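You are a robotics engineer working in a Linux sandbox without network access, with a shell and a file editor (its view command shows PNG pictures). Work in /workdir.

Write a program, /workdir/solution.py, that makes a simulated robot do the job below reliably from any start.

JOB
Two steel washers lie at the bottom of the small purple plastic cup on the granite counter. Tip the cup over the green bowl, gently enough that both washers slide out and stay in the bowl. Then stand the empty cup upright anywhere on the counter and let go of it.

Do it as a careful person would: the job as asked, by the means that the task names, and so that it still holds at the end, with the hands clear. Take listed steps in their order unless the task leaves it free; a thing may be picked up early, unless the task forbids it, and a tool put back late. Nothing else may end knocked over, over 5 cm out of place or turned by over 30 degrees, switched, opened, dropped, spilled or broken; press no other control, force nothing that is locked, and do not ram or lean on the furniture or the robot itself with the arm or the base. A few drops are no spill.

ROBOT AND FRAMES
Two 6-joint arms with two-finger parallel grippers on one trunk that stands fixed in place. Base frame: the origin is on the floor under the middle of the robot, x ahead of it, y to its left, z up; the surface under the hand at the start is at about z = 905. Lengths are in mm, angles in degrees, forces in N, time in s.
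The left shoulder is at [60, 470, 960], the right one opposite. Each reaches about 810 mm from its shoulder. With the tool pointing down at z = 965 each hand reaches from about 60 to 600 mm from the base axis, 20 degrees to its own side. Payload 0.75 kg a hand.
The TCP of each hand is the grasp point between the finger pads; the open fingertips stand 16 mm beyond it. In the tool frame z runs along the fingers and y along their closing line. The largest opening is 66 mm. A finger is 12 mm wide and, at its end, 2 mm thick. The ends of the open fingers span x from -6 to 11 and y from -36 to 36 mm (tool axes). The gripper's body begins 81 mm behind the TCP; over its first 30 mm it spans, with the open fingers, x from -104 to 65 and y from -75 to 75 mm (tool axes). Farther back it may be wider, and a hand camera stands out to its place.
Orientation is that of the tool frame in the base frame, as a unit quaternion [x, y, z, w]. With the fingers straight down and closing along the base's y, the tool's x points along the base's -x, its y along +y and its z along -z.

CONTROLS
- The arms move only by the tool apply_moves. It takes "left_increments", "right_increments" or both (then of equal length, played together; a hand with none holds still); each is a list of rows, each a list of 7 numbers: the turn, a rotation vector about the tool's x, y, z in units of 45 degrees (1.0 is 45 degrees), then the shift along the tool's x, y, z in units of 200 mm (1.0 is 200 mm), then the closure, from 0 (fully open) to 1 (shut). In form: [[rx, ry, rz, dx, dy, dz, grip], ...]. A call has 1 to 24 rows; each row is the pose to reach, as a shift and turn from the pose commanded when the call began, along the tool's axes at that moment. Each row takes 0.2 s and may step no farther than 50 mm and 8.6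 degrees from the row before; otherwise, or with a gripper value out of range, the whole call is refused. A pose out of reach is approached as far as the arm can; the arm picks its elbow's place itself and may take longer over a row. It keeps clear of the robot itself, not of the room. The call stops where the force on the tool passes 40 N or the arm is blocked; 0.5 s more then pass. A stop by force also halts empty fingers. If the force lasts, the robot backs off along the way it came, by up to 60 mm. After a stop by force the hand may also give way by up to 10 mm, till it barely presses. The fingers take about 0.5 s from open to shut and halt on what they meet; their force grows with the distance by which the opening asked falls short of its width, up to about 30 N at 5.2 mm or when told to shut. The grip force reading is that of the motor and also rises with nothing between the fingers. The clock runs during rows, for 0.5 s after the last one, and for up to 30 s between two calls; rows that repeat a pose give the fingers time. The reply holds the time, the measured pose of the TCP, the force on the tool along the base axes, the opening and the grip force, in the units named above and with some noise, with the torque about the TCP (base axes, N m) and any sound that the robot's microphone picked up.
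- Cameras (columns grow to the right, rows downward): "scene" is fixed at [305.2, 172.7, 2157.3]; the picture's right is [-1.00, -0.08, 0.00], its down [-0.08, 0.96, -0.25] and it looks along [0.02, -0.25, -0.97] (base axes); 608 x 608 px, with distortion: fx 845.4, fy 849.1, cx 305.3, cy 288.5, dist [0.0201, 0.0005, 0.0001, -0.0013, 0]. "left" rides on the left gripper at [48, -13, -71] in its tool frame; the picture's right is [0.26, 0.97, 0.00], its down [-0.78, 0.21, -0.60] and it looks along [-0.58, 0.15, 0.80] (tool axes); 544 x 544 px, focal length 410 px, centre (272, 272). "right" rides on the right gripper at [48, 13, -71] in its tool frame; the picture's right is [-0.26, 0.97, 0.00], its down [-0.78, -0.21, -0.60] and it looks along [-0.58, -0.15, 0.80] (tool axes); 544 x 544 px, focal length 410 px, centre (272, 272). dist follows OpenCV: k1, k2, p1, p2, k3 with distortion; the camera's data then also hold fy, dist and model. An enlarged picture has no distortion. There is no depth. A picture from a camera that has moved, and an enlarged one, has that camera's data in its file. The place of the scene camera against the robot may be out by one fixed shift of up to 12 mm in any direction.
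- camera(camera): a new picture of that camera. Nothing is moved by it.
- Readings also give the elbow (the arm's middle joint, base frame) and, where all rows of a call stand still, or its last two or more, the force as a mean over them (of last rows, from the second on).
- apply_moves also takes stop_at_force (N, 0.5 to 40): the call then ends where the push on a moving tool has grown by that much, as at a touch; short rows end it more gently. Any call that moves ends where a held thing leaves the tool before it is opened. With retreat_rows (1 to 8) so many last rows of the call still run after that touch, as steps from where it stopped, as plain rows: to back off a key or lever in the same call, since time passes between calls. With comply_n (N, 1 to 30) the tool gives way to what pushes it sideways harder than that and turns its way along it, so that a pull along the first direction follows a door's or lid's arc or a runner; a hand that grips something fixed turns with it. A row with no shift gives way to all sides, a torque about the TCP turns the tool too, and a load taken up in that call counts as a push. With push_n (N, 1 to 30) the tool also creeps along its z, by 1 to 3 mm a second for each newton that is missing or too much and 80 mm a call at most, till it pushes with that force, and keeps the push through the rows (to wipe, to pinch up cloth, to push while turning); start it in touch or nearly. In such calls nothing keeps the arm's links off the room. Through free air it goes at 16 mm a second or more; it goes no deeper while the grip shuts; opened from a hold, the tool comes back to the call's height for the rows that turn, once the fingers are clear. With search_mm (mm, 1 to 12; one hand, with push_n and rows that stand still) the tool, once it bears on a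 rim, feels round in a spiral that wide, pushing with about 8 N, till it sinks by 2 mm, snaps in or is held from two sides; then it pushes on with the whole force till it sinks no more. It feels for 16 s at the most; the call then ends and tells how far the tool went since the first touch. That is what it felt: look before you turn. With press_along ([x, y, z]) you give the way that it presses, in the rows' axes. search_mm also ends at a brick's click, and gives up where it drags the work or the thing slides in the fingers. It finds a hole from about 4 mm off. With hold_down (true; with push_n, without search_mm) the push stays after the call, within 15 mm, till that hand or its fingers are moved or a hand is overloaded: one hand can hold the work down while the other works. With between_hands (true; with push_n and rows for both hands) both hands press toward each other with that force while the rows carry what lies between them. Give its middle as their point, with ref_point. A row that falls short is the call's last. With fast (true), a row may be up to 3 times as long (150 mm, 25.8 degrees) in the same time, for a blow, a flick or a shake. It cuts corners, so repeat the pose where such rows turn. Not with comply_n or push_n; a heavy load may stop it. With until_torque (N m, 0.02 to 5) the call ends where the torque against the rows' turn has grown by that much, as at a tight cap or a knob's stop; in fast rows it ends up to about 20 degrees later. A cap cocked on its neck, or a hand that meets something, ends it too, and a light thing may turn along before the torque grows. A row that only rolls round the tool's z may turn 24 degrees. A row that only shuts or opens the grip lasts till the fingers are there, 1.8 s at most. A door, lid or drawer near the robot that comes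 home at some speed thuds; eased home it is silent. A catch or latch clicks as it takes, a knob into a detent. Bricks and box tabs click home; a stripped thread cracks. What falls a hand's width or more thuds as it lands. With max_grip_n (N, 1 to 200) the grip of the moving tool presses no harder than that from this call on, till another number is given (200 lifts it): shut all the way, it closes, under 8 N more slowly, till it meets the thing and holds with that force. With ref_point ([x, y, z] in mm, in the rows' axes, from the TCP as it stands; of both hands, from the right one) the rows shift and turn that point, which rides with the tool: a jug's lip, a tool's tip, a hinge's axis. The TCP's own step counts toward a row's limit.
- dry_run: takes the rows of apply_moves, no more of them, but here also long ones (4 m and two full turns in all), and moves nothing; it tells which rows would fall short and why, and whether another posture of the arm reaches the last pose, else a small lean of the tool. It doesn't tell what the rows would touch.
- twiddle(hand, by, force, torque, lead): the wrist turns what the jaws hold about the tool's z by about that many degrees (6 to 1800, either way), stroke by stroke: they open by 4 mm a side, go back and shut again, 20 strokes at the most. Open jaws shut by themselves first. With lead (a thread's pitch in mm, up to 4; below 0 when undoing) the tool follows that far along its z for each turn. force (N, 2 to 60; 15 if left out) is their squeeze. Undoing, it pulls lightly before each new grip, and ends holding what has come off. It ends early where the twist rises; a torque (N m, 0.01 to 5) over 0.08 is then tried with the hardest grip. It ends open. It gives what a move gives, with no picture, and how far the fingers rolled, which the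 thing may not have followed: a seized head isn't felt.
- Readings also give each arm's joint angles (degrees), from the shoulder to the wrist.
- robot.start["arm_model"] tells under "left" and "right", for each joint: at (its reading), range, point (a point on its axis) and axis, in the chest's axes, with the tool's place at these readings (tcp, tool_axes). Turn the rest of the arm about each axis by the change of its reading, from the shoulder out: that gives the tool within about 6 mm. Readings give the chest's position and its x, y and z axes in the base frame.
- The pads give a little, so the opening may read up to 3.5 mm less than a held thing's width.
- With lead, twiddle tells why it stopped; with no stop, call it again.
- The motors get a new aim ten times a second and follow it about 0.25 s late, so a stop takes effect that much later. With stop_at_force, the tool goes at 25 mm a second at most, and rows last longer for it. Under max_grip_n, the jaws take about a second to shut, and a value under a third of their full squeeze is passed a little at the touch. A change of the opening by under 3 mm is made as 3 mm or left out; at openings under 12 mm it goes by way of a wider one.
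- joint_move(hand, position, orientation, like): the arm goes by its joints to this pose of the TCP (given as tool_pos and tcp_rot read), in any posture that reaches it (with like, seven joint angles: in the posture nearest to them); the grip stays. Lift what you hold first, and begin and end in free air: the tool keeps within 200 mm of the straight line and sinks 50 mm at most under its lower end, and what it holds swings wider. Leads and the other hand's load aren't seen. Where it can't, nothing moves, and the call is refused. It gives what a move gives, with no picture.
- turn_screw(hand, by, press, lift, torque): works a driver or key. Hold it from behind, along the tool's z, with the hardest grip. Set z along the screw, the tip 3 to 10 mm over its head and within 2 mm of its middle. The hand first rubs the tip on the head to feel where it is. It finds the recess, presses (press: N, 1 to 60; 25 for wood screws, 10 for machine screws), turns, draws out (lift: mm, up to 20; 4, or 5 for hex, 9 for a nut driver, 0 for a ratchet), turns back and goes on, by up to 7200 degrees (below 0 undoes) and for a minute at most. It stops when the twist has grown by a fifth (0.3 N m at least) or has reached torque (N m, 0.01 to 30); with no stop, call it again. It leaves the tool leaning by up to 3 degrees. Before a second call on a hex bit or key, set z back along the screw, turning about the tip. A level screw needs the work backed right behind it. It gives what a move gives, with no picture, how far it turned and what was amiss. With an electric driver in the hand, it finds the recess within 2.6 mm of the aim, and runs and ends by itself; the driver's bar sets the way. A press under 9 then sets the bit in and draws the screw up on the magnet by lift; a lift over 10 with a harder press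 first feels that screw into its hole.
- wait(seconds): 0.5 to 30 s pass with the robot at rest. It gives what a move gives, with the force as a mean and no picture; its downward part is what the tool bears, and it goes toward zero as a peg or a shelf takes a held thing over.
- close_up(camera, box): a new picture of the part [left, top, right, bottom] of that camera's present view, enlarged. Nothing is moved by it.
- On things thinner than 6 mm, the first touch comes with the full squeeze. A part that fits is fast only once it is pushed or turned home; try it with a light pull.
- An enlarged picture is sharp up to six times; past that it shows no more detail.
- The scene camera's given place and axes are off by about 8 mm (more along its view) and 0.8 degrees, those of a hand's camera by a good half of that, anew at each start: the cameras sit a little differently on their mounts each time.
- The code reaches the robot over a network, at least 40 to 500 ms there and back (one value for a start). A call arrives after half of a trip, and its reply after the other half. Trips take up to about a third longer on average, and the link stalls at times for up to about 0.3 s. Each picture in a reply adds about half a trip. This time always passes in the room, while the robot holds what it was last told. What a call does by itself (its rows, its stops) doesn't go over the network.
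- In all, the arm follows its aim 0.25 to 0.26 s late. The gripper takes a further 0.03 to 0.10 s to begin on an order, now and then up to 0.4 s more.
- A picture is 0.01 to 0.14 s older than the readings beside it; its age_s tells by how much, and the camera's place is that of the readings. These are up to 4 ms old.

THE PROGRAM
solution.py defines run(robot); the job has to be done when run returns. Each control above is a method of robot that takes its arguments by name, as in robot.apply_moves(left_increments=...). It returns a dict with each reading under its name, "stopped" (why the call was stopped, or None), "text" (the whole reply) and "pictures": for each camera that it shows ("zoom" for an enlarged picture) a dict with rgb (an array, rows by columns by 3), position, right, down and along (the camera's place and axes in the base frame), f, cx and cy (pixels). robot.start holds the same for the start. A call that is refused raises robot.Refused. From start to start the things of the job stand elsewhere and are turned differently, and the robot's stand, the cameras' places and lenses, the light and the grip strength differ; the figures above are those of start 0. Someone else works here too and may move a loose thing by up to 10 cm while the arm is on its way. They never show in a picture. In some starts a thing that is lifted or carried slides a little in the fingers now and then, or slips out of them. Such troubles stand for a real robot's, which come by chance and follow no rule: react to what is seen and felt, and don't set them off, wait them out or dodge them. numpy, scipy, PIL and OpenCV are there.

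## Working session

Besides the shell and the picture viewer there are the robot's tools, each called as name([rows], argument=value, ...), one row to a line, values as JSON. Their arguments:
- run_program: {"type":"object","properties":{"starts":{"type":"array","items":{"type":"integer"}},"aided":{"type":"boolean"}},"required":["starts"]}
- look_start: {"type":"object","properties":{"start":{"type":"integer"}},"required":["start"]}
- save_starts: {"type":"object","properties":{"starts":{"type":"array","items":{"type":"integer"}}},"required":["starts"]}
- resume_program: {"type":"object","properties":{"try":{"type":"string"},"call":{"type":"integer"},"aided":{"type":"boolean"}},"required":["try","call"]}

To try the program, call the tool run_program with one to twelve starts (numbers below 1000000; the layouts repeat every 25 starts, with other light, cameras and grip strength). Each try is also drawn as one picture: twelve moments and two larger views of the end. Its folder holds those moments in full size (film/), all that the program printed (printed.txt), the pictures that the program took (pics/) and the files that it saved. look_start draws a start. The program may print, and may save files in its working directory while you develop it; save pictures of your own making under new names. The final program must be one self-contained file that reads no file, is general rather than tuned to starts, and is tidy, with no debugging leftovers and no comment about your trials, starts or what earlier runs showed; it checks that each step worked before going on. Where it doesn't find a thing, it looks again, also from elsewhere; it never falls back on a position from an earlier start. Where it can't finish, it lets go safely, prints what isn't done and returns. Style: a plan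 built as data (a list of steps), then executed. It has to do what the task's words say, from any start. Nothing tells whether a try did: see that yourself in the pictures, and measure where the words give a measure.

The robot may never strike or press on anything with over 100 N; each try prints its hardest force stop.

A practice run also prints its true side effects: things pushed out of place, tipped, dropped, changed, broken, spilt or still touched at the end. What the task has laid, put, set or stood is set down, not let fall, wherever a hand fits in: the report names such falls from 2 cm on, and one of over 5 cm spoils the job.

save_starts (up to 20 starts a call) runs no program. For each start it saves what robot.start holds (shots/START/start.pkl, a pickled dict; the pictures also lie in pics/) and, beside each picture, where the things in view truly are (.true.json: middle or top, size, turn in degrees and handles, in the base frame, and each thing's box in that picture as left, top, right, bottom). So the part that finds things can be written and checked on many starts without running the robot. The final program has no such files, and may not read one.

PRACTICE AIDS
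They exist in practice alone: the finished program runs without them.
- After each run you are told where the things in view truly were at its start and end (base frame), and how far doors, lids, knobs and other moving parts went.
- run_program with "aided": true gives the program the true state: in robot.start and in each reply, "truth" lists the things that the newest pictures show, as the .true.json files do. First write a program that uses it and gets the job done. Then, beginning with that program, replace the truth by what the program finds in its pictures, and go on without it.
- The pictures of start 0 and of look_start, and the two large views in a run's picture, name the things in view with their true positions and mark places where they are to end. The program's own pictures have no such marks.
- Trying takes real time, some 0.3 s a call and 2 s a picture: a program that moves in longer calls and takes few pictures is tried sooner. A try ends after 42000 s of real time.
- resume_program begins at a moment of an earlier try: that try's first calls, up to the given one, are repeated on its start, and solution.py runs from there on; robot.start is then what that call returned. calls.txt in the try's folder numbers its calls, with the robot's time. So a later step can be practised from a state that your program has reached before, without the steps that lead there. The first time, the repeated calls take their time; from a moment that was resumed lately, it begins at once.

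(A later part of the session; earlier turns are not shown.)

```bash
cd /workdir && sed 's/ c\[[^]]*\]//' runs/006_start8/out.txt | cut -c1-130; echo; grep -v '^  #' runs/006_start4/out.txt | tr '\n' ';' | sed 's/  */ /g'
```

```text
survey [449.8 231.5 914. ] [441.6 -27.4 914. ]
plan 0.5 left (-101.45105360650365, 33.0) []
== go to the cup
  #2 t4.9 l n18 z1064.3 Fz-2.7 w65.9   t[450,259,957,0] w[450,259,921,0]
mount [-4.1 -3.  -4.2]
cup [452.8 258.1 995.3] [-0.1  4.9 57.1]
== close in on the cup
  #6 t8.3 l n7 z1007.4 Fz4.8 w65.9   t[450,259,957,0] w[450,259,921,0]
cup [450.3 258.5 995.1] [-1.9 -0.2 57.3]
  #8 t10.2 l n4 z983.6 Fz-2.1 w65.9   t[450,259,957,0] w[450,259,921,0]
cup [449.2 260.1 995.8] [-2.1  0.9 57.3]
  #10 t11.9 l n3 z966.9 Fz6.6 w65.9   t[450,259,957,0] w[450,259,921,0]
cup [447.9 261.1 995.9] [-2.3  0.8 57.2]
== grip the cup
  #12 t14.8 l n5 z965.0 Fz4.57 w48.6   t[449,259,957,0] w[450,259,921,0]
held [ 25.9   1.4 -17.1] [ 48.1   0.5 -31.1] centre [449.3 260.4 953.5] 2.7
== carry the cup to the bowl
pour (0.5185066743539632, -80.91775775324365) [439.8   2.2 910.9]
  #15 t21.0 l n23 z1045.5 Fz-2.5 w48.6   t[439,11,1033,3] w[438,12,997,3]
held [ 26.4   1.9 -17.4] [ 48.8   0.6 -30.1] centre [ 438.7   11.7 1034.6] 2.0
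bowl (array([446.6,  -1.8, 914.4]), array([-2.9,  0.3, 57.2]))
== tip the cup
  #17 t22.3 l n1 z1049.6 Fz-3.9 w48.6   t[446,6,1037,2] w[445,7,1001,2]
  #18 t25.4 l n12 z1030.0 Fz-1.7 w48.6   t[481,-3,1022,58] w[506,-10,997,57]
held [ 26.2   1.1 -17. ] [ 48.5   0.7 -30.6] centre [ 482.6   -1.6 1023.9] 60.1
  #20 t29.1 l n13 z1010.4 Fz2.7 w48.6   t[479,-17,1008,89] w[512,-35,1001,89] w[509,-33,1000,95]
  #21 t32.2 l n12 z1009.4 Fz-2.4 w48.6   t[472,-25,1010,104] w[435,-31,931,180] w[428,-4,931,180]
  #22 t35.3 l n12 z1002.6 Fz-3.6 w48.3   t[450,-32,1006,116] w[435,-31,931,180] w[428,-4,931,180]
held [ 24.8   1.  -17.4] [ 48.5   0.1 -30.5] centre [ 451.7  -32.3 1009.3] 116.0
  #24 t40.2 l n19 z1030.2 Fz-6.2 w48.3   t[481,-14,1026,81] w[428,-4,931,180]
  #25 t44.4 l n17 z1062.5 Fz0.0 w48.3   t[445,5,1049,3] w[428,-4,931,180]
held [ 26.2   1.8 -17.5] [ 48.6   0.2 -30.3] centre [ 444.     5.9 1051.5] 0.3
  #27 t46.3 l n4 z1086.6 Fz0.7 w48.3   t[447,2,1076,13] w[428,-4,931,180]
held [ 26.6   1.7 -17.4] [ 48.3   0.3 -30.8] centre [ 446.7    4.1 1076.1] 14.4
== set the cup down
  #29 t51.8 l n22 z988.5 Fz5.3 w48.3   t[452,256,980,1] w[435,-31,931,180] w[428,-4,931,180]
held [ 25.5   1.9 -17.1] [ 48.1   0.1 -31.1] centre [451.  259.7 976.6] 3.5
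  #31 t53.5 l n3 z979.9 Fz5.7 w48.3   t[453,257,971,1] w[428,-4,931,180]
  #32 t54.8 l n3 z977.4 Fz6.01 w48.3   t[453,256,969,1] w[428,-4,931,180]
low 12.069164747429568
  #33 t56.1 l n3 z975.7 Fz5.73 w48.3   t[452,256,967,1] w[428,-4,931,180]
low 10.369164747429636
  #34 t57.4 l n3 z973.6 Fz5.99 w48.3   t[452,256,965,1] w[428,-4,931,180]
low 8.269766502228435
  #35 t58.7 l n3 z971.7 Fz5.77 w48.3   t[453,256,963,1] w[428,-4,931,180]
low 6.369766502228458
  #36 t60.0 l n3 z969.4 Fz5.8 w48.3   t[453,256,961,1] w[428,-4,931,180]
low 4.070045869680484
  #37 t61.4 l n3 z967.6 Fz5.98 w48.3   t[452,256,959,1] w[428,-4,931,180]
low 2.2689360935676177
  #38 t62.7 l n3 z966.1 Fz5.93 w48.3   t[452,256,958,1] w[428,-4,931,180]
low 0.7710171985520446
  #39 t64.0 l n3 z965.4 Fz7.0 w48.3   t[452,256,957,1] w[428,-4,931,180]
low 0.07482904917549149
  #40 t65.3 l n3 z965.2 Fz7.83 w48.3   t[452,255,957,1] w[428,-4,931,180]
low -0.12250786705067185
held [ 26.    1.7 -16.9] [ 48.5   0.  -30.5] centre [451.3 258.9 953.6] 2.3
== let go of the cup
  #42 t67.6 l n5 z962.4 Fz6.21 w65.9   t[452,255,957,0] w[428,-4,931,180]
cup [449.4 258.  995.6] [-1.8  0.1 57.3]
  #44 t71.3 l n13 z1063.1 Fz-9.0 w65.9   t[452,255,957,0] w[428,-4,931,180]
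cup [455.3 257.2 996.8] [-1.7  2.9 57.2]
== look into the cup
  #46 t73.2 l n4 z1075.2 Fz-3.5 w65.9   t[452,255,957,0] w[428,-4,931,180]
  #47 t74.1 l n1 z1073.1 Fz-4.2 w65.9   t[452,255,957,0] w[428,-4,931,180]
== withdraw
  #49 t79.2 l n20 z1181.6 Fz-8.7 w65.9   t[452,255,957,0] w[435,-31,931,180] w[428,-4,931,180]
lag [[ 0.   0.   0.4  0.4  0.2  0.3]
 [-0.2 -1.6 -0.5 -1.5  0.1 -0.1]]

survey [461.2 200.3 914. ] [ 495.7 -109.7 914. ];plan 0.9 left (-103.91491905009104, 33.0) [array([371.2, 110.3, 914. ])];== go to the cup;mount [-10.5 1.1 1.5];cup [451.1 195.9 996.9] [ 2. -0.3 57.3];== close in on the cup;cup [451.9 197.5 996.3] [ 1.6 -0.5 57.3];cup [451.1 197.6 996.9] [ 1. -0.7 57.3];cup [450.6 198.1 996.7] [ 1.1 -0.1 57.3];== grip the cup;held unseen;== move the cup within reach;held unseen;low 8.395797215044126;low 5.695797215044308;low 3.399463786925139;low 1.7994637869251164;low -0.10077846778017374;low -0.2976445572871853;low -0.2897117097697901;low -0.5794717971020873;low -0.6696989050882394;held [ 24.6 2.6 -21.3] [ 44.3 6.2 -35.9] centre [374. 108.8 956.5] 8.2;== let go of the cup;Could not let go of the cup: the hand camera does not show the cup;survey [371.2 111.7 911.7] [ 484.8 -111.6 911.7];plan 0.5 right (31.845867591839458, 33.0) [];== go to the cup;mount [ 1.5 2.6 -0.4];cup [372.7 107. 999. ] [ 0.9 -2. 57.3];== close in on the cup;cup [373.3 106.1 999.2] [ 0.8 -1.5 57.3];cup [374.4 107.4 998.4] [ 2.2 -1.7 57.2];cup [374.2 107. 996.4] [ 0.5 -4.7 57.1];== grip the cup;held [ 23.2 1. -16.2] [ 47.2 -0.1 -32.5] centre [373.6 107.8 956.2] 2.4;== carry the cup to the bowl;pour (0.48564387651797103, -2.4524019498826206) [ 487.7 -116.8 911.4];held [ 17.7 1.4 -15.6] [ 46.9 1. -32.9] centre [ 476.8 -115.3 1031.3] 1.2;bowl (array([ 492.7, -116.5, 913.6]), array([-0.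 , -0.3, 57.3]));== tip the cup;held [ 18.3 1.6 -17.1] [ 45.8 0.8 -34.4] centre [ 501.3 -84.6 1022.7] 61.8;held [ 19.7 -0.3 -17.4] [ 46.7 -0. -33.2] centre [ 521.9 -119.8 1008.6] 112.6;held [ 17.2 1.1 -17.4] [ 46.5 1.1 -33.5] centre [ 482.9 -114.5 1050.8] 1.0;held [ 16.9 1. -17.5] [ 46. 1. -34.1] centre [ 489.6 -115. 1073.6] 18.3;== set the cup down;held [ 15. 0.6 -23.6] [ 44.9 0.5 -35.6] centre [370. 104. 972.3] 4.9;low 8.219503068540917;low 8.797081303929872;low 5.011336566552927;low 5.881062668810273;low 5.667072403743532;low 4.2626001449586965;low 3.5558112161595545;low 3.523641193570711;low 3.2838816554121877;held [ 14.8 0.7 -23.7] [ 45.5 0.7 -34.9] centre [377.5 111. 957.2] 5.0;== let go of the cup;cup [379.9 113.9 997.5] [ 0.1 -1.7 57.3];cup [380.3 113.7 998.8] [ 1. -1.9 57.3];== look into the cup;== withdraw;lag [[ 0.2 -0.1 0.8 -0. 0.5 0.3]; [-0. -1.4 -0.3 -0.4 -0.5 -0.5]];
```

```bash
cd /workdir && ls && wc -l main.py job.py shim.py && cat main.py
```

```text
body.py
col.py
dump.py
exp1.py
exp2.py
fing.py
job.py
kin.py
main.py
mont.py
pics
runs
shim.py
shots
shp.py
solution.py
start0
summ.py
t1.py
trk.py
trk2.py
vis.py
  530 main.py
  276 job.py
   32 shim.py
  838 total
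"""Tip the washers from the purple cup into the green bowl, then stand the cup on the counter.

The cup is taken from the side with the hand camera on top, where it looks into the cup.
Half a roll of the wrist then turns the cup's mouth down, low over the middle of the bowl.
Lengths are in mm, angles in degrees. A pose is a 4 x 4 matrix, a path an array of poses.
The pose of the cup or the bowl has its origin in the foot and its z along the axis.
"""
import cv2
import numpy as np
from scipy.ndimage import map_coordinates
from scipy.optimize import least_squares
from scipy.spatial.transform import Rotation

UP = np.array([0.0, 0.0, 1.0])
COUNTER_Z = 914.0

# The things, as rings of (height, radius).
CUP_HEIGHT = 85.0
CUP = np.array([(0.0, 21.0), (CUP_HEIGHT, 27.5)])
BOWL = np.array([(16.0, 36.0), (60.0, 74.5)])

# The hand in its tool frame, one half of it: a finger's outline, and spheres (x, y, z, radius).
FINGER = np.array([(-14.6, 36.2, -24), (-1.9, 33, 16), (7.8, 33, 16), (7.8, 34.8, 16), (13.4, 44.2, -9)])
HALF_HAND = np.array([
    (3, 35, 10, 8), (0, 40, -20, 16), (15, 43, -52, 16), (-16, 43, -52, 16),
    (8, 62, -90, 18), (-12, 62, -90, 18), (15, 25, -92, 18), (-22, 25, -92, 18),
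    (54, 14, -84, 13), (-97, 12, -103, 12), (-106, 12, -116, 12), (-72, 10, -120, 20),
    (0, 0, -130, 38), (0, 0, -200, 40)], float)
HAND = np.vstack([HALF_HAND, HALF_HAND * [1, -1, 1, 1]])

GRIP_HEIGHT = 58.0
GRIP_FORCE = 12.0
GRIP_PITCHES = (33.0, 42.0, 52.0)
PAD = np.array([2.0, 0.0, 1.0])
HEADING_OFFSETS = np.array([12, 20, 30, 42, 55, 70, -12, -20, -30, -42, -55, -70])
APPROACH = ((55.0, 95.0), (54.0, 40.0), (24.0, 16.0), (0.0, 0.0))   # behind and above the grip
POUR_TILTS = (113.0, 130.0)
MARGIN = 15.0
ATTEMPTS = 7

# How far the joints rest from their command when they fall and rise; refined from the readings.
LAG = np.array([(0.2, 0.0, 0.4, 0.0, 0.3, 0.4), (-0.1, -1.5, -0.4, 0.0, -0.1, -0.2)])
SHOULDER_LAG_PER_MM = np.array([0.0043, 0.0028])


class Trouble(Exception):
    """A step did not work."""


# ---------------------------------------------------------------- geometry

def unit(v):
    return v / np.linalg.norm(v, axis=-1, keepdims=True)


def turn(axis, degrees):
    vector = np.multiply.outer(np.radians(degrees), np.eye(3)["xyz".index(axis)])
    return Rotation.from_rotvec(vector).as_matrix()


def swing(a, b):
    """The smallest turn that takes direction a to direction b."""
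    a, b = unit(a), unit(b)
    return Rotation.from_quat([*np.cross(a, b), 1 + a @ b]).as_matrix()


def make_pose(position, axes=np.eye(3)):
    shape = np.broadcast_shapes(np.shape(position)[:-1], np.shape(axes)[:-2])
    pose = np.tile(np.eye(4), shape + (1, 1))
    pose[..., :3, :3], pose[..., :3, 3] = axes, position
    return pose


def shifted(pose, shift):
    return make_pose(pose[..., :3, 3] + shift, pose[..., :3, :3])


def carried(pose, points):
    """Points given in a pose's frame, in the outer frame."""
    return points @ np.swapaxes(pose[..., :3, :3], -1, -2) + pose[..., None, :3, 3]


def tilt(pose):
    return np.degrees(np.arccos(np.clip(pose[..., 2, 2], -1, 1)))


def mouth(cup):
    return cup[..., :3, 3] + CUP_HEIGHT * cup[..., :3, 2]


def aim(heading, pitch, roll=180.0):
    """Tool axes for fingers that point to a heading and down by pitch; roll 180 has the camera on top."""
    return turn("z", heading) @ turn("y", pitch) @ turn("x", roll) @ turn("y", 90.0)


def bearing(vector):
    return np.degrees(np.arctan2(vector[..., 1], vector[..., 0]))


def line(start, end, mm=15.0, degrees=4.0):
    """A straight path in steps of at most that size, without its start."""
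    shift = end[:3, 3] - start[:3, 3]
    twist = Rotation.from_matrix(end[:3, :3] @ start[:3, :3].T).as_rotvec()
    count = int(max(np.linalg.norm(shift) / mm, np.degrees(np.linalg.norm(twist)) / degrees)) + 1
    part = np.arange(1, count + 1)[:, None] / count
    return make_pose(start[:3, 3] + part * shift, Rotation.from_rotvec(part * twist).as_matrix() @ start[:3, :3])


def rings(shape, count=48):
    angles = np.linspace(0, 2 * np.pi, count, endpoint=False)
    return np.vstack([np.c_[r * np.cos(angles), r * np.sin(angles), np.full(count, h)] for h, r in shape])


def hand_with(held):
    """The spheres of the hand and of the cup that it holds."""
    points = carried(held, rings(np.linspace(*CUP, 4), 12))
    return np.vstack([HAND, np.c_[points, np.ones(len(points))]])


def lift_needed(path, spheres, floor, things):
    """How far each pose must rise to keep its margin over the counter and the (shape, pose) things."""
    centres, radii = carried(path, spheres[:, :3]), spheres[:, 3] + MARGIN
    lowest = np.broadcast_to(radii, centres.shape[:-1])
    for shape, pose in things:
        distance = np.linalg.norm(centres[..., :2] - pose[:2, 3], axis=-1)
        for height, radius in np.linspace(*shape, 7):
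            room = radii ** 2 - (distance - radius) ** 2
            lowest = np.maximum(lowest, np.where(room > 0, height + np.sqrt(np.abs(room)), 0))
    return (floor + lowest - centres[..., 2]).max(axis=-1)


def ramped(lift, slope):
    """The lowest heights above these that change by at most slope a step."""
    steps = np.arange(len(lift))
    return (lift - slope * np.abs(steps - steps[:, None])).max(axis=1)


# ---------------------------------------------------------------- vision

class View:
    """A picture without distortion, and its camera."""

    def __init__(self, picture):
        self.rgb = np.asarray(picture["rgb"], np.uint8)
        self.position = np.array(picture["position"], float)
        self.axes = np.array([picture["right"], picture["down"], picture["along"]], float).T
        self.focal = np.array([picture["f"], picture.get("fy", picture["f"])], float)
        self.centre = np.array([picture["cx"], picture["cy"]], float) - 0.5
        if picture.get("dist") is not None:
            lens = np.vstack([np.c_[np.diag(self.focal), self.centre], UP])
            self.rgb = cv2.undistort(self.rgb, lens, np.array(picture["dist"], float))

    def project(self, points):
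        local = (points - self.position) @ self.axes
        return local[..., :2] / np.maximum(local[..., 2:], 5.0) * self.focal + self.centre

    def ray(self, pixel):
        return self.axes @ np.append((pixel - self.centre) / self.focal, 1.0)

    def channels(self):
        return cv2.split(cv2.GaussianBlur(self.rgb.astype(np.float32), (0, 0), 1.0))


def purple(view):
    r, g, b = view.channels()
    level = np.maximum(r, b) + 15
    return (b - g > 0.13 * level) & (r - g > 0.08 * level) & (b > 0.75 * r)


def green(view):
    r, g, b = view.channels()
    return (g - b > 0.3 * (g + 15)) & (g > 0.99 * r) & (r > b)


def outside(points, cloud):
    """How far each pixel lies outside the convex hull of a cloud of pixels."""
    corners = cloud[cv2.convexHull(cloud.astype(np.float32), returnPoints=False)[:, 0]]
    edges = np.roll(corners, -1, axis=0) - corners
    normals = unit(np.c_[edges[:, 1], -edges[:, 0]])
    return (points @ normals.T - np.sum(corners * normals, axis=1)).max(axis=-1)


def outlines(mask, gap=7):
    """The outer edge pixels of the largest patches of a mask; patches less than gap apart count as one."""
    mask = cv2.morphologyEx(mask.astype(np.uint8), cv2.MORPH_OPEN, np.ones((3, 3), np.uint8))
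    count, labels = cv2.connectedComponents(cv2.dilate(mask, np.ones((gap, gap), np.uint8)))
    areas = np.bincount(labels[mask > 0], minlength=count)
    for label in np.argsort(-areas)[:3]:
        if areas[label] < 120:
            return
        contours, _ = cv2.findContours(mask * (labels == label), cv2.RETR_EXTERNAL, cv2.CHAIN_APPROX_NONE)
        edge = np.vstack(contours)[:, 0].astype(float)
        inner = np.all((edge > 3) & (edge < np.array(mask.shape[::-1]) - 4), axis=1)
        edge = edge[inner & (outside(edge, edge) > -2.0)]
        if len(edge) > 30:
            yield edge[::1 + len(edge) // 250]


def support(edge, cloud):
    """The share of a model's outline along which edge pixels lie; none if many lie beyond it."""
    slack = 1.2 + 0.008 * np.ptp(cloud, axis=0).min()
    distance = outside(edge, cloud)
    if np.mean(distance > 3 * slack) > 0.15:
        return 0.0
    spokes = edge[np.abs(distance) < slack] - (cloud.min(axis=0) + cloud.max(axis=0)) / 2
    return len(np.unique(bearing(spokes) // 10)) / 36


def find_level(view, mask, shape, floor):
    """The pose of an upright thing with its foot at a known height, even if partly hidden; or None."""
    model, middle = rings(shape), shape[:, 0].mean()

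    def cloud(place):
        return view.project(model + [*place, floor])

    for edge in outlines(mask):
        ray = view.ray(edge.mean(axis=0))
        if ray[2] > -0.1:
            continue
        guess = (view.position + ray * (floor + middle - view.position[2]) / ray[2])[:2]
        grid = guess + np.mgrid[-8:9, -8:9].reshape(2, -1).T * shape[-1, 1] / 10
        distances = np.array([outside(edge, cloud(place)) for place in grid])
        start = grid[np.abs(np.clip(distances, -5, 15)).sum(axis=1).argmin()]
        place = least_squares(lambda p: outside(edge, cloud(p)), start, loss="cauchy").x
        if support(edge, cloud(place)) > 0.45:
            return make_pose([*place, floor])
    return None


def find_near(view, mask, shape, expected, stiffness, gap=7):
    """A thing's full pose from its outline at close range, or None; stiffness holds its axis."""
    model, height = rings(shape), shape[-1, 0]

    def pose(values):
        axes = expected[:3, :3] @ Rotation.from_rotvec([*values[3:], 0], degrees=True).as_matrix()
        return make_pose(values[:3] - height * axes[:, 2], axes)

    def cloud(values):
        return view.project(carried(pose(values), model))

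    start = np.r_[expected[:3, 3] + height * expected[:3, 2], 0, 0]
    depth = (start[:3] - view.position) @ view.axes[:, 2]
    for edge in outlines(mask, gap):
        across = depth * (view.ray(edge.mean(axis=0)) - view.ray(cloud(start).mean(axis=0)))
        fits = [least_squares(lambda v: np.r_[outside(edge, cloud(v)), np.repeat(stiffness * v[3:], 20) / 20],
                              guess, loss="cauchy", f_scale=1.5, max_nfev=60)
                for guess in (start, start + np.r_[across, 0, 0])]
        best = min(fits, key=lambda fit: fit.cost).x
        if support(edge, cloud(best)) > 0.3:
            return pose(best)
    return None


def top_view(view, pose, height, radius):
    """The picture as seen from above in a plane of a thing, one pixel a millimetre."""
    grid = np.moveaxis(np.mgrid[-radius:radius + 1, -radius:radius + 1], 0, -1)
    pixels = view.project(carried(pose, np.dstack([grid, np.full(grid.shape[:2], height)])))
    smooth = cv2.GaussianBlur(view.rgb.astype(np.float32), (0, 0), 1.0)
    return cv2.remap(smooth, pixels.astype(np.float32), None, cv2.INTER_LINEAR)


def bare_counter(view, place, sample):
    """Whether the counter round a place has the same colour as it has round a sample place."""
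    def colours(point):
        patch = top_view(view, make_pose(point), 0.0, 60)[:120, :120]
        return np.log(cv2.resize(patch, (4, 4), interpolation=cv2.INTER_AREA).reshape(-1, 3) + 1)

    change = colours(place) - np.median(colours(sample), axis=0)
    return np.abs(change).max() < 0.5 and np.ptp(change, axis=1).max() < 0.2


def mount_error(view, tool):
    """How far a hand camera sits from its given place (tool axes), from where it sees the open fingers."""
    shade = np.clip(view.rgb.astype(np.float32).mean(axis=2), 55, 110)
    error = np.zeros(3)
    for step, reach, blur, gap in ((1.5, 10, 4.0, 6.0), (0.4, 5, 1.5, 2.5)):
        image = cv2.GaussianBlur(shade, (0, 0), blur)
        span = slice(-reach, reach + 1)
        grid = error + step * np.mgrid[span, span, span].reshape(3, -1).T
        contrast = np.zeros(len(grid))
        for side in (-1, 1):
            for corner, count in ((0, 24), (1, 10), (3, 16)):
                points = np.linspace(FINGER[corner], FINGER[corner + 1], count) * [1, side, 1]
                pixels = view.project(carried(tool, points - grid[:, None]))
                normal = side * unit(pixels[:, -1:] - pixels[:, :1])[..., ::-1] * [1, -1]
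                for sign in (1, -1):
                    columns, rows = np.moveaxis(pixels + sign * gap * normal, -1, 0)
                    contrast += sign * map_coordinates(image, [rows, columns], order=1, mode="nearest").sum(axis=1)
        error = grid[contrast.argmax()]
    return error


# ---------------------------------------------------------------- arms

class Arm:
    """One arm: its kinematics, its readings and its moves."""

    def __init__(self, robot, side):
        self.robot, self.side = robot, side
        model = robot.start["arm_model"][side]
        points = np.array(model["point"])
        self.sense = np.sign(model["axis"][0][2])
        links = (points[[3, 5]] - points[[1, 3]]) @ turn("z", self.sense * model["at"][0])
        slopes = bearing(links[:, [0, 2]])
        self.shoulder = points[1] + robot.start["chest position"]
        self.upper, self.fore = np.linalg.norm(links, axis=1)
        self.hand = np.linalg.norm(model["tcp"] - points[5])
        self.zeros = model["at"][1] + slopes[0], model["at"][3] - slopes[0] + slopes[1]
        self.limits = np.delete(np.array(model["range"]), 2, axis=0)
        self.lag, self.rising = LAG.copy(), np.zeros(6, int)
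        self.closure = 0.0
        self.mount = None
        self.read(robot.start)
        self.goal = self.command = self.pose
        self.rest = make_pose(self.shoulder + [240, 0, 220], aim(0.0, 90.0, 0.0))

    def joints(self, path):
        """The six joint angles for each pose, and how far the arm is from full stretch."""
        wrist = path[:, :3, 3] - self.hand * path[:, :3, 2] - self.shoulder
        span = np.linalg.norm(wrist, axis=1)
        rise = np.degrees(np.arcsin(wrist[:, 2] / span))

        def corner(near, far):
            return np.degrees(np.arccos(np.clip((near ** 2 + span ** 2 - far ** 2) / (2 * near * span), -1, 1)))

        upper, fore = rise + corner(self.upper, self.fore), rise - corner(self.fore, self.upper)
        local = turn("y", fore) @ turn("z", -bearing(wrist)) @ path[:, :3, :3] @ turn("y", -90.0)
        angles = np.c_[self.sense * bearing(wrist), self.zeros[0] - upper, self.zeros[1] + upper - fore,
                       self.sense * np.degrees(np.arctan2(local[:, 1, 0], -local[:, 2, 0])),
                       np.degrees(np.arccos(np.clip(local[:, 0, 0], -1, 1))),
                       self.sense * np.degrees(np.arctan2(local[:, 0, 1], local[:, 0, 2]))]
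        return angles, self.upper + self.fore - span

    def poses(self, angles):
        """The pose of the tool for each row of joint angles."""
        upper = turn("z", self.sense * angles[:, 0]) @ turn("y", angles[:, 1] - self.zeros[0])
        fore = upper @ turn("y", angles[:, 2] - self.zeros[1])
        axes = fore @ turn("x", self.sense * angles[:, 3]) @ aim(0.0, angles[:, 4], self.sense * angles[:, 5])
        wrist = self.shoulder + self.upper * upper[:, :, 0] + self.fore * fore[:, :, 0]
        return make_pose(wrist + self.hand * axes[:, :, 2], axes)

    def strain(self, path):
        """A cost for coming near full stretch, a straight wrist or a joint's end; infinite beyond."""
        angles, slack = self.joints(path)
        room = np.minimum(angles - self.limits[:, 0], self.limits[:, 1] - angles).min()
        slack, bend = slack.min(), angles[:, 4].min()
        if slack < 8 or bend < 14 or room < 6 or np.abs(np.diff(angles, axis=0)).max(initial=0) > 60:
            return np.inf
        return np.sum(np.maximum(0, [(70 - slack) / 30, (40 - bend) / 12, (30 - room) / 14]) ** 2)

    def headings(self, place):
        return bearing(place - self.shoulder) + HEADING_OFFSETS

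    def read(self, reply):
        axes = Rotation.from_quat(reply[self.side + "_tcp_rot"]).as_matrix()
        self.pose = make_pose(reply[self.side + "_tool_pos"], axes)
        self.angles = np.delete(reply[self.side + "_joint angles"], 2)
        self.width = reply[self.side + "_gripper_width"]
        self.force = np.array(reply.get(self.side + "_mean force", reply[self.side + "_contact_force"]))

    def send(self, path, **options):
        """Command these poses as they are; a stop on the way is trouble."""
        path = np.concatenate([line(a, b, 48.0, 8.3) for a, b in zip([self.command, *path], path)])
        for first in range(0, len(path), 24):
            part = path[first:first + 24]
            steps = np.linalg.inv(self.command) @ part
            turns = Rotation.from_matrix(steps[:, :3, :3]).as_rotvec(degrees=True)
            rows = np.c_[turns / 45, steps[:, :3, 3] / 200, np.full(len(part), self.closure)]
            reply = self.robot.apply_moves(**{self.side + "_increments": rows.tolist()}, **options)
            self.read(reply)
            if reply["stopped"]:
                self.goal = self.command = self.pose
                raise Trouble(f"the {self.side} arm was stopped: {reply['stopped']}")
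            self.command = part[-1]

    def follow(self, path):
        """Move along a path, with each joint's command led ahead by what its friction holds it back."""
        for part in np.array_split(path, len(path) // 24 + 1):
            wanted = self.joints(part)[0]
            reach = np.linalg.norm((part[:, :3, 3] - 100 * part[:, :3, 2] - self.shoulder)[:, :2], axis=1)
            commands, last, turned_at = wanted.copy(), self.angles, self.angles
            for row, command, distance in zip(wanted, commands, reach):
                moves = np.abs(row - last) > 0.12
                rising = np.where(moves, row > last, self.rising)
                turned_at = np.where(rising != self.rising, last, turned_at)
                self.rising, last = rising, np.where(moves, row, last)
                command -= self.lag[rising, range(6)]
                command[1] -= SHOULDER_LAG_PER_MM[rising[1]] * distance
            self.send(self.poses(commands))
            self.goal = part[-1]
            error = self.angles - wanted[-1]
            driven = (np.abs(last - turned_at) > 0.4) | ((error < 0) == self.rising)
            self.lag[self.rising, range(6)] += np.where(driven, 0.7 * np.clip(error, -1.5, 1.5), 0)

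    def go(self, target, mm=15.0):
        """Go straight to a pose and settle there."""
        self.follow(line(self.goal, target, mm))
        for _ in range(2):
            if np.linalg.norm(target[:3, 3] - self.pose[:3, 3]) > 2.5:
                self.follow(target[None])

    def travel(self, target):
        """Go to a pose by turning all joints evenly, with the whole hand higher than the cup."""
        ends = self.joints(np.array([self.goal, target]))[0]
        change = ends[1] - ends[0]
        path = self.poses(np.linspace(*ends, int(max(np.linalg.norm(change) / 6, np.abs(change[:3]).max() / 3)) + 2))
        lift = np.maximum(lift_needed(path, HAND, COUNTER_Z + CUP_HEIGHT, []), 0)
        lift[[0, -1]] = 0
        self.follow(shifted(path, np.outer(lift, UP))[1:])

    def grip(self, closure):
        self.closure = closure
        self.send([self.command] * 5, max_grip_n=GRIP_FORCE)

    def look(self):
        view = View(self.robot.camera(camera=self.side)["pictures"][self.side])
        if self.mount is not None:
            view.position += self.pose[:3, :3] @ self.mount
        return view


# ---------------------------------------------------------------- motion planning

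def cheapest(choices):
    return min((c for c in choices if np.isfinite(c[0])), key=lambda c: c[0], default=None)


def bowl_zone(bowl):
    """The bowl as an obstacle, with room for an error in its place."""
    return [(BOWL, bowl), (BOWL + [0, 12], bowl)]


def approach_path(cup, heading, pitch):
    """The stations from the first look at the cup down to the grip."""
    lean = swing(UP, cup[:3, 2])
    axes, ahead = lean @ aim(heading, pitch), lean @ turn("z", heading)[:, 0]
    grip = cup[:3, 3] + GRIP_HEIGHT * cup[:3, 2] - axes @ PAD
    return make_pose([grip - behind * ahead + above * cup[:3, 2] for behind, above in APPROACH], axes)


def grip_cost(arm, cup, bowl, heading, pitch):
    path = approach_path(cup, heading, pitch)
    cost = arm.strain(path) + (pitch - GRIP_PITCHES[0]) / 4
    if np.isfinite(cost) and lift_needed(path, HAND, cup[2, 3], bowl_zone(bowl)).max() <= 0:
        return cost
    return np.inf


def grip_choices(arm, cup, bowl, pitches=GRIP_PITCHES):
    """The (cost, heading, pitch) of the ways for an arm to take or leave the cup, the best first."""
    choices = [(grip_cost(arm, cup, bowl, heading, pitch), heading, pitch)
               for pitch in pitches for heading in arm.headings(cup[:3, 3])]
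    return sorted(choice for choice in choices if np.isfinite(choice[0]))


def carry_path(start, end, held, bowl):
    """Up from start, across with the cup clear of the counter and the bowl, and down to end."""
    across = np.concatenate([[start], line(start, end, 14.0, 3.0)])
    lift = lift_needed(across, hand_with(held), bowl[2, 3] + 5, bowl_zone(bowl))
    across = shifted(across, np.outer(ramped(np.maximum(lift, 0), 14.0), UP))
    return np.concatenate([line(start, across[0], 8.0), across[1:], line(across[-1], end, 8.0)])


def tipping_path(arm, held, bowl, heading, most):
    """From upright to a tilt of most, with the mouth as low over the bowl's middle as the hand allows."""
    pitch = np.degrees(np.arctan2(-held[2, 2], held[0, 2]))
    upright = make_pose(bowl[:3, 3] + 140 * UP, aim(heading, pitch))
    way = np.sign(arm.sense * arm.joints(upright[None])[0][0, 5])
    rolls = way * np.r_[np.arange(180, 84, -6.0), np.arange(84, 30, -2.0), np.arange(30, -1, -5.0)]
    rise = max(0.0, 2 * pitch + most - 180)
    axes = aim(heading, pitch - rise * np.clip(1 - np.abs(rolls) / 84, 0, 1), rolls)
    target = bowl[:3, 3] - 8.0 * turn("z", heading)[:, 0]
    path = make_pose(target - axes @ mouth(held), axes)
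    lift = lift_needed(path, hand_with(held), bowl[2, 3], [(BOWL, bowl)])
    lift[0] = max(lift[0], CUP_HEIGHT + BOWL[-1, 0] + MARGIN + 8)
    return shifted(path, np.outer(ramped(lift, 5.0), UP))


def pour_choice(arm, start, held, bowl):
    """The (cost, heading, carry path) of the best way to pour for an arm that holds the cup; or None."""
    choices = []
    for heading in arm.headings(bowl[:3, 3]):
        tipping = tipping_path(arm, held, bowl, heading, POUR_TILTS[0])
        cost = arm.strain(tipping)
        if np.isfinite(cost):
            carry = carry_path(start, tipping[0], held, bowl)
            choices.append((cost + arm.strain(np.concatenate([carry, tipping])) + 0.02 * len(carry), heading, carry))
    return cheapest(choices)


def direct_choice(arms, cup, bowl):
    """The (cost, arm, heading, pitch) of the best grip from which that arm can also pour; or None."""
    best = (np.inf,)
    for arm in arms:
        if np.linalg.norm(bowl[:3, 3] - arm.shoulder) > arm.upper + arm.fore + arm.hand:
            continue
        for cost, heading, pitch in grip_choices(arm, cup, bowl):
            if cost < best[0]:
                grip = approach_path(cup, heading, pitch)[-1]
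                pour = pour_choice(arm, grip, np.linalg.inv(grip) @ cup, bowl)
                if pour and cost + pour[0] < best[0]:
                    best = (cost + pour[0], arm, heading, pitch)
    return cheapest([best])


def stand_choice(arm, start, held, spot, bowl, pitch):
    """The (cost, heading) of the best way for an arm that holds the cup to stand it on a spot; or None."""
    choices = []
    for cost, heading, _ in grip_choices(arm, spot, bowl, [pitch]):
        carry = carry_path(start, approach_path(spot, heading, pitch)[-1], held, bowl)
        choices.append((cost + arm.strain(carry) + abs(heading - bearing(start[:3, 2])) / 100, heading))
    return cheapest(choices)


def relay_choice(arms, cup, bowl, spots):
    """The (cost, arm, heading, pitch, spot) for first moving the cup to where it can be poured from."""
    choices = []
    for spot in spots:
        onward = direct_choice(arms, spot, bowl)
        if onward is None:
            continue
        for arm in arms:
            for cost, heading, pitch in grip_choices(arm, cup, bowl)[:4]:
                grip = approach_path(cup, heading, pitch)[-1]
                stand = stand_choice(arm, grip, np.linalg.inv(grip) @ cup, spot, bowl, pitch)
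                if stand:
                    choices.append((cost + stand[0] + 2 * onward[0], arm, heading, pitch, spot))
        if len(choices) >= 24:
            break
    return cheapest(choices)
```

```bash
cd /workdir && cat job.py shim.py dump.py && ls runs
```

```text
# ---------------------------------------------------------------- the job

class Job:
    """What is known of the cup and the bowl, and the steps that work on them."""

    def __init__(self, robot):
        self.robot = robot
        self.arms = [Arm(robot, side) for side in ("left", "right")]
        self.overview = View(robot.start["pictures"]["scene"])
        self.offset = np.zeros(3)       # from the scene camera's places to those of the working hand
        self.cup = self.bowl = None     # where they were last seen standing
        self.sample = None              # a place on the counter, as the scene camera has it
        self.arm = self.heading = self.pitch = None
        self.held = None                # the cup in the tool frame
        self.pour_heading = None
        self.emptied = self.stood = self.in_bowl = False

    # Finding things

    def sight(self, view, offset):
        """The (cup, bowl) that a distant picture shows, None for what it doesn't."""
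        found = (find_level(view, purple(view), CUP, COUNTER_Z), find_level(view, green(view), BOWL, COUNTER_Z))
        return [None if pose is None else shifted(pose, offset) for pose in found]

    def scene(self):
        return self.sight(View(self.robot.camera(camera="scene")["pictures"]["scene"]), self.offset)

    def vantages(self):
        """Sightings from the scene camera, then from the hands as they move out over the counter."""
        yield self.scene()
        for arm in self.arms:
            for ahead, inward, heading in ((240, 120, 35.0), (280, 330, 20.0)):
                place = arm.shoulder + [ahead, arm.sense * inward, 260]
                arm.travel(make_pose(place, aim(arm.sense * heading, 90.0, 0.0)))
                yield self.scene()
                yield self.sight(arm.look(), 0.0)
            arm.travel(arm.rest)

    def survey(self):
        """Find the cup and the bowl afresh."""
        cup = bowl = None
        for new_cup, new_bowl in self.vantages():
            cup, bowl = new_cup if cup is None else cup, new_bowl if bowl is None else bowl
            if cup is not None and bowl is not None:
                self.cup, self.bowl = cup, bowl
                if self.sample is None:
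                    self.sample = cup[:3, 3] - self.offset
                print("survey", cup[:3, 3], bowl[:3, 3])  #D
                return
        raise Trouble("no upright cup was found" if cup is None else "the bowl was not found")

    def spots(self):
        """Free places on the counter, the nearest to the cup's last place first."""
        grid = np.mgrid[-4:5, -4:5, 0:1].reshape(3, -1).T * 45.0
        for shift in grid[np.argsort(np.linalg.norm(grid, axis=1))]:
            place = self.cup[:3, 3] + shift
            if np.linalg.norm((place - self.bowl[:3, 3])[:2]) > BOWL[-1, 1] + CUP[-1, 1] + MARGIN:
                if not shift.any() or bare_counter(self.overview, place - self.offset, self.sample):
                    yield make_pose(place)

    def see_cup(self, expected, stiffness):
        view = self.arm.look()
        cup = find_near(view, purple(view), CUP, expected, stiffness)
        if cup is None:
            raise Trouble("the hand camera does not show the cup")
        print("cup", mouth(cup), cup[:3, 2] * 57.3)  #D
        return cup

    def holding(self):
        return self.arm.closure > 0 and 2 * CUP[0, 1] - 6 < self.arm.width < 2 * CUP[-1, 1] + 4

    def check_hold(self):
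        """Make sure that the cup is in the fingers, and note how it sits there."""
        if not self.holding():
            raise Trouble("the cup is not in the fingers")
        view = self.arm.look()
        cup = find_near(view, purple(view), CUP, self.arm.pose @ self.held, 0.5)
        if cup is not None:
            self.held = np.linalg.inv(self.arm.pose) @ cup
            print("held", mouth(self.held), self.held[:3, 2] * 57.3, "centre", cup[:3, 3] + 42.5 * cup[:3, 2], tilt(cup).round(1))  #D
        else:  #D
            print("held unseen")  #D
        return view

    # Steps

    def go_to_cup(self, arm, heading, pitch):
        """Bring the hand over the cup and check that the cup and the bowl still allow this grip."""
        for other in self.arms:
            if other is not arm and np.linalg.norm((other.goal - other.rest)[:3, 3]) > 60:
                other.travel(other.rest)
        self.arm, self.heading, self.pitch = arm, heading, pitch
        arm.travel(approach_path(self.cup, heading, pitch)[0])
        if arm.mount is None:
            arm.mount = mount_error(arm.look(), arm.pose)
            print("mount", arm.mount)  #D
        far_cup, far_bowl = self.scene()
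        cup = self.see_cup(make_pose(self.cup[:3, 3]), 5.0)
        if np.linalg.norm(mouth(cup) - mouth(self.cup)) > 50:
            raise Trouble("the cup is no longer where it was")
        self.adopt(make_pose(mouth(cup) - CUP_HEIGHT * UP), self.cup if far_cup is None else far_cup,
                   self.bowl if far_bowl is None else far_bowl)

    def adopt(self, cup, old_cup, old_bowl):
        """Take a closer measure of the cup, and correct the bowl's place by as much."""
        change = mouth(cup) - mouth(old_cup)
        self.offset = self.offset + change
        self.cup, self.bowl = cup, shifted(old_bowl, change)

    def close_in(self):
        """Go down round the cup station by station, steering by the hand camera."""
        arm = self.arm
        for station in (1, 2, 3):
            path = approach_path(self.cup, self.heading, self.pitch)
            if lift_needed(path, HAND, self.cup[2, 3], [(BOWL, self.bowl)]).max() > 6 or arm.joints(path)[1].min() < 2:
                raise Trouble("the way to the cup is not free")
            arm.go(path[station], 10.0)
            cup = self.see_cup(self.cup, 0.5)
            if np.linalg.norm(mouth(cup) - mouth(self.cup)) > 18 or tilt(cup) > 14:
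                raise Trouble("the cup has moved")
            self.adopt(cup, self.cup, self.bowl)
        grip = approach_path(self.cup, self.heading, self.pitch)[-1]
        if np.linalg.norm((grip - arm.pose)[:3, 3]) > 3:
            arm.go(grip, 10.0)

    def grip_cup(self):
        self.arm.grip(1.0)
        self.held, self.stood = np.linalg.inv(self.arm.pose) @ self.cup, False
        self.check_hold()

    def carry_to_bowl(self):
        far_bowl = self.scene()[1]
        if far_bowl is not None:
            self.bowl = far_bowl
        for _ in range(3):
            choice = pour_choice(self.arm, self.arm.goal, self.held, self.bowl)
            if choice is None:
                raise Trouble("this arm cannot pour into the bowl")
            _, self.pour_heading, carry = choice
            print("pour", choice[:2], self.bowl[:3, 3])  #D
            self.arm.follow(carry)
            view = self.check_hold()
            bowl = find_near(view, green(view), BOWL, self.bowl, 5.0, gap=301)
            print("bowl", None if bowl is None else (bowl[:3, 3], bowl[:3, 2] * 57.3))  #D
            if bowl is None or abs(bowl[2, 3] - self.bowl[2, 3]) > 25:
                bowl = self.scene()[1]
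            if bowl is None:
                raise Trouble("the bowl is not under the cup")
            moved = np.linalg.norm((bowl - self.bowl)[:2, 3])
            self.bowl = make_pose(bowl[:3, 3])
            if moved < 25:
                return
        raise Trouble("the cup could not be brought over the bowl")

    def tip(self):
        """Tip the cup slowly until the washers are out, and right it."""
        arm = self.arm
        for most in POUR_TILTS[:1]:
            path = tipping_path(arm, self.held, self.bowl, self.pour_heading, most)
            arm.go(path[0], 10.0)
            brink = np.argmax(tilt(path @ self.held) > 65)
            arm.follow(path[1:brink])
            self.check_hold()
            for part in np.array_split(path[brink:], 3):
                arm.follow(part)
            self.check_hold()
            arm.follow(shifted(np.concatenate([path[:brink:-2], path[brink::-1]]), 12 * UP))
            self.check_hold()
            arm.follow(line(arm.goal, make_pose(path[0, :3, 3] + 35 * UP, aim(self.pour_heading, self.pitch - 15))))
            self.check_hold()
        self.emptied = True

    def set_down(self, spot=None):
        """Carry the cup to a free spot and lower it until the counter takes it."""
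        arm = self.arm
        for spot in self.spots() if spot is None else [spot]:
            choice = stand_choice(arm, arm.goal, self.held, spot, self.bowl, self.pitch)
            if choice:
                break
        else:
            raise Trouble("there is no free spot for the cup")
        self.heading = choice[1]
        self.cup = make_pose([*spot[:2, 3], self.cup[2, 3]], self.cup[:3, :3])

        def standing(height):
            axes = approach_path(self.cup, self.heading, self.pitch)[-1, :3, :3]
            axes = swing(axes @ self.held[:3, 2], self.cup[:3, 2]) @ axes
            return make_pose(self.cup[:3, 3] + height * UP - axes @ self.held[:3, 3], axes)

        arm.follow(carry_path(arm.goal, standing(22), self.held, self.bowl))
        self.check_hold()
        arm.follow(line(arm.goal, standing(12), 4.0))
        for _ in range(9):
            arm.send([shifted(arm.command, -2.0 * UP)] * 3)
            print("low", (arm.pose @ self.held)[2, 3] - self.cup[2, 3])  #D
        arm.goal = arm.pose
        self.check_hold()

    def let_go(self):
        """Open, draw back the way the hand came, and check that the cup stands."""
        arm = self.arm
        arm.grip(0.0)
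        cup = self.see_cup(arm.pose @ self.held, 0.5)
        self.held = None
        path = approach_path(cup, self.heading, self.pitch)
        arm.follow(np.concatenate([line(arm.goal, path[2], 7.0), line(path[2], path[1], 10.0), line(path[1], path[0])]))
        cup = self.see_cup(cup, 5.0)
        self.stood = True

    def look_into_cup(self):
        arm = self.arm
        arm.go(shifted(arm.goal, 45 * unit(arm.goal[:3, 2] * [1, 1, 0]) + 10 * UP))
        arm.look()
        self.in_bowl = True

    def withdraw(self):
        self.arm.travel(self.arm.rest)

    def make_safe(self):
        """After trouble: stand the cup if it is still in the hand, open and rise."""
        arm = self.arm
        if arm is None:
            return
        if self.holding():
            self.set_down()
            self.let_go()
            return
        if arm.closure > 0:
            arm.grip(0.0)
        arm.go(shifted(arm.goal, max(0, lift_needed(arm.goal, HAND, COUNTER_Z + CUP_HEIGHT, [])) * UP))
        arm.look()  #D


def make_plan(job):
    """The steps for the cup and the bowl as they stand: a list of (name, step, arguments)."""
    choice = direct_choice(job.arms, job.cup, job.bowl)
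    if choice:
        work = [("carry the cup to the bowl", job.carry_to_bowl, ()),
                ("tip the cup", job.tip, ()),
                ("set the cup down", job.set_down, ()),
                ("let go of the cup", job.let_go, ()),
                ("look into the cup", job.look_into_cup, ())]
    else:
        choice = relay_choice(job.arms, job.cup, job.bowl, job.spots())
        if choice is None:
            raise Trouble("no arm can bring the cup to the bowl")
        work = [("move the cup within reach", job.set_down, choice[4:]),
                ("let go of the cup", job.let_go, ())]
    print("plan", round(choice[0], 1), choice[1].side, choice[2:4], [c[:3, 3] for c in choice[4:]])  #D
    return [("go to the cup", job.go_to_cup, choice[1:4]),
            ("close in on the cup", job.close_in, ()),
            ("grip the cup", job.grip_cup, ()),
            *work,
            ("withdraw", job.withdraw, ())]


def run(robot):
    job = Job(robot)
    for _ in range(2):
        name = "plan"
        try:
            job.survey()
            for name, step, arguments in make_plan(job):
                print("==", name)  #D
                step(*arguments)
        except (Trouble, robot.Refused) as trouble:
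            print(f"Could not {name}: {trouble}")
            try:
                job.make_safe()
            except (Trouble, robot.Refused) as trouble:
                print(f"Could not make safe: {trouble}")
        if job.emptied and job.stood:
            break
    print("lag", job.arm.lag)  #D


# ---- practice shim
import pickle as _pk
_run = run
class _Spy:
    def __init__(s, robot):
        s._r, s.start, s.Refused, s.log = robot, robot.start, robot.Refused, []
        s.log.append(("start", {}, robot.start))
    def __getattr__(s, name):
        f = getattr(s._r, name)
        def call(**kw):
            r = f(**kw)
            s.log.append((name, kw, r))
            tr = [t["name"][0]+str([int(x) for x in t["centre"]]+[t.get("tilt")]).replace(" ","") for t in r.get("truth", []) if t["name"][:3] in ("toy", "cer", "was", "sec", "ste")]
            side = "left" if "left_increments" in kw else "right"
            if name == "apply_moves":
                extra = [l for l in r["text"].split("\n") if not l.startswith(("left", "right", "chest", "clock"))]
                print(f"  #{len(s.log)-1} t{r['clock']} {side[0]} n{len(kw[side+'_increments'])} z{r[side+'_tool_pos'][2]} Fz{r.get(side+'_mean force', r[side+'_contact_force'])[2]} w{r[side+'_gripper_width']}", r["stopped"] or "", extra or "", " ".join(tr))
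            return r
        return call
def run(robot):
    import io, contextlib, traceback
    np.set_printoptions(precision=1, suppress=True, linewidth=200, legacy="1.25")
    spy = _Spy(robot); buf = io.StringIO()
    try:
        with contextlib.redirect_stdout(buf):
            _run(spy)
    finally:
        open("out.txt", "w").write(buf.getvalue())
        print("\n".join(l for l in buf.getvalue().split("\n") if l[:1].isupper()))
        _pk.dump(spy.log, open("log.pkl", "wb"))
import pickle,sys,numpy as np,cv2
d=sys.argv[1]; size=int(sys.argv[2]); cols=int(sys.argv[3]); sel=[int(x) for x in sys.argv[4:]]
log=pickle.load(open(d+'/log.pkl','rb')); ims=[]
for i,(n,kw,r) in enumerate(log):
    if i and (not sel or i in sel):
        for k,p in r.get('pictures',{}).items():
            im=cv2.resize(p['rgb'],(size,size),interpolation=cv2.INTER_AREA); cv2.putText(im,f'{i} {k}',(3,14),0,.5,(255,255,0)); ims.append(im)
while len(ims)%cols: ims.append(np.zeros_like(ims[0]))
cv2.imwrite('pics/a.png',np.vstack([np.hstack(ims[i:i+cols]) for i in range(0,len(ims),cols)])[...,::-1])
003_start0
004_start5
005_start1
005_start8
006_start10
006_start17
006_start4
006_start8
```

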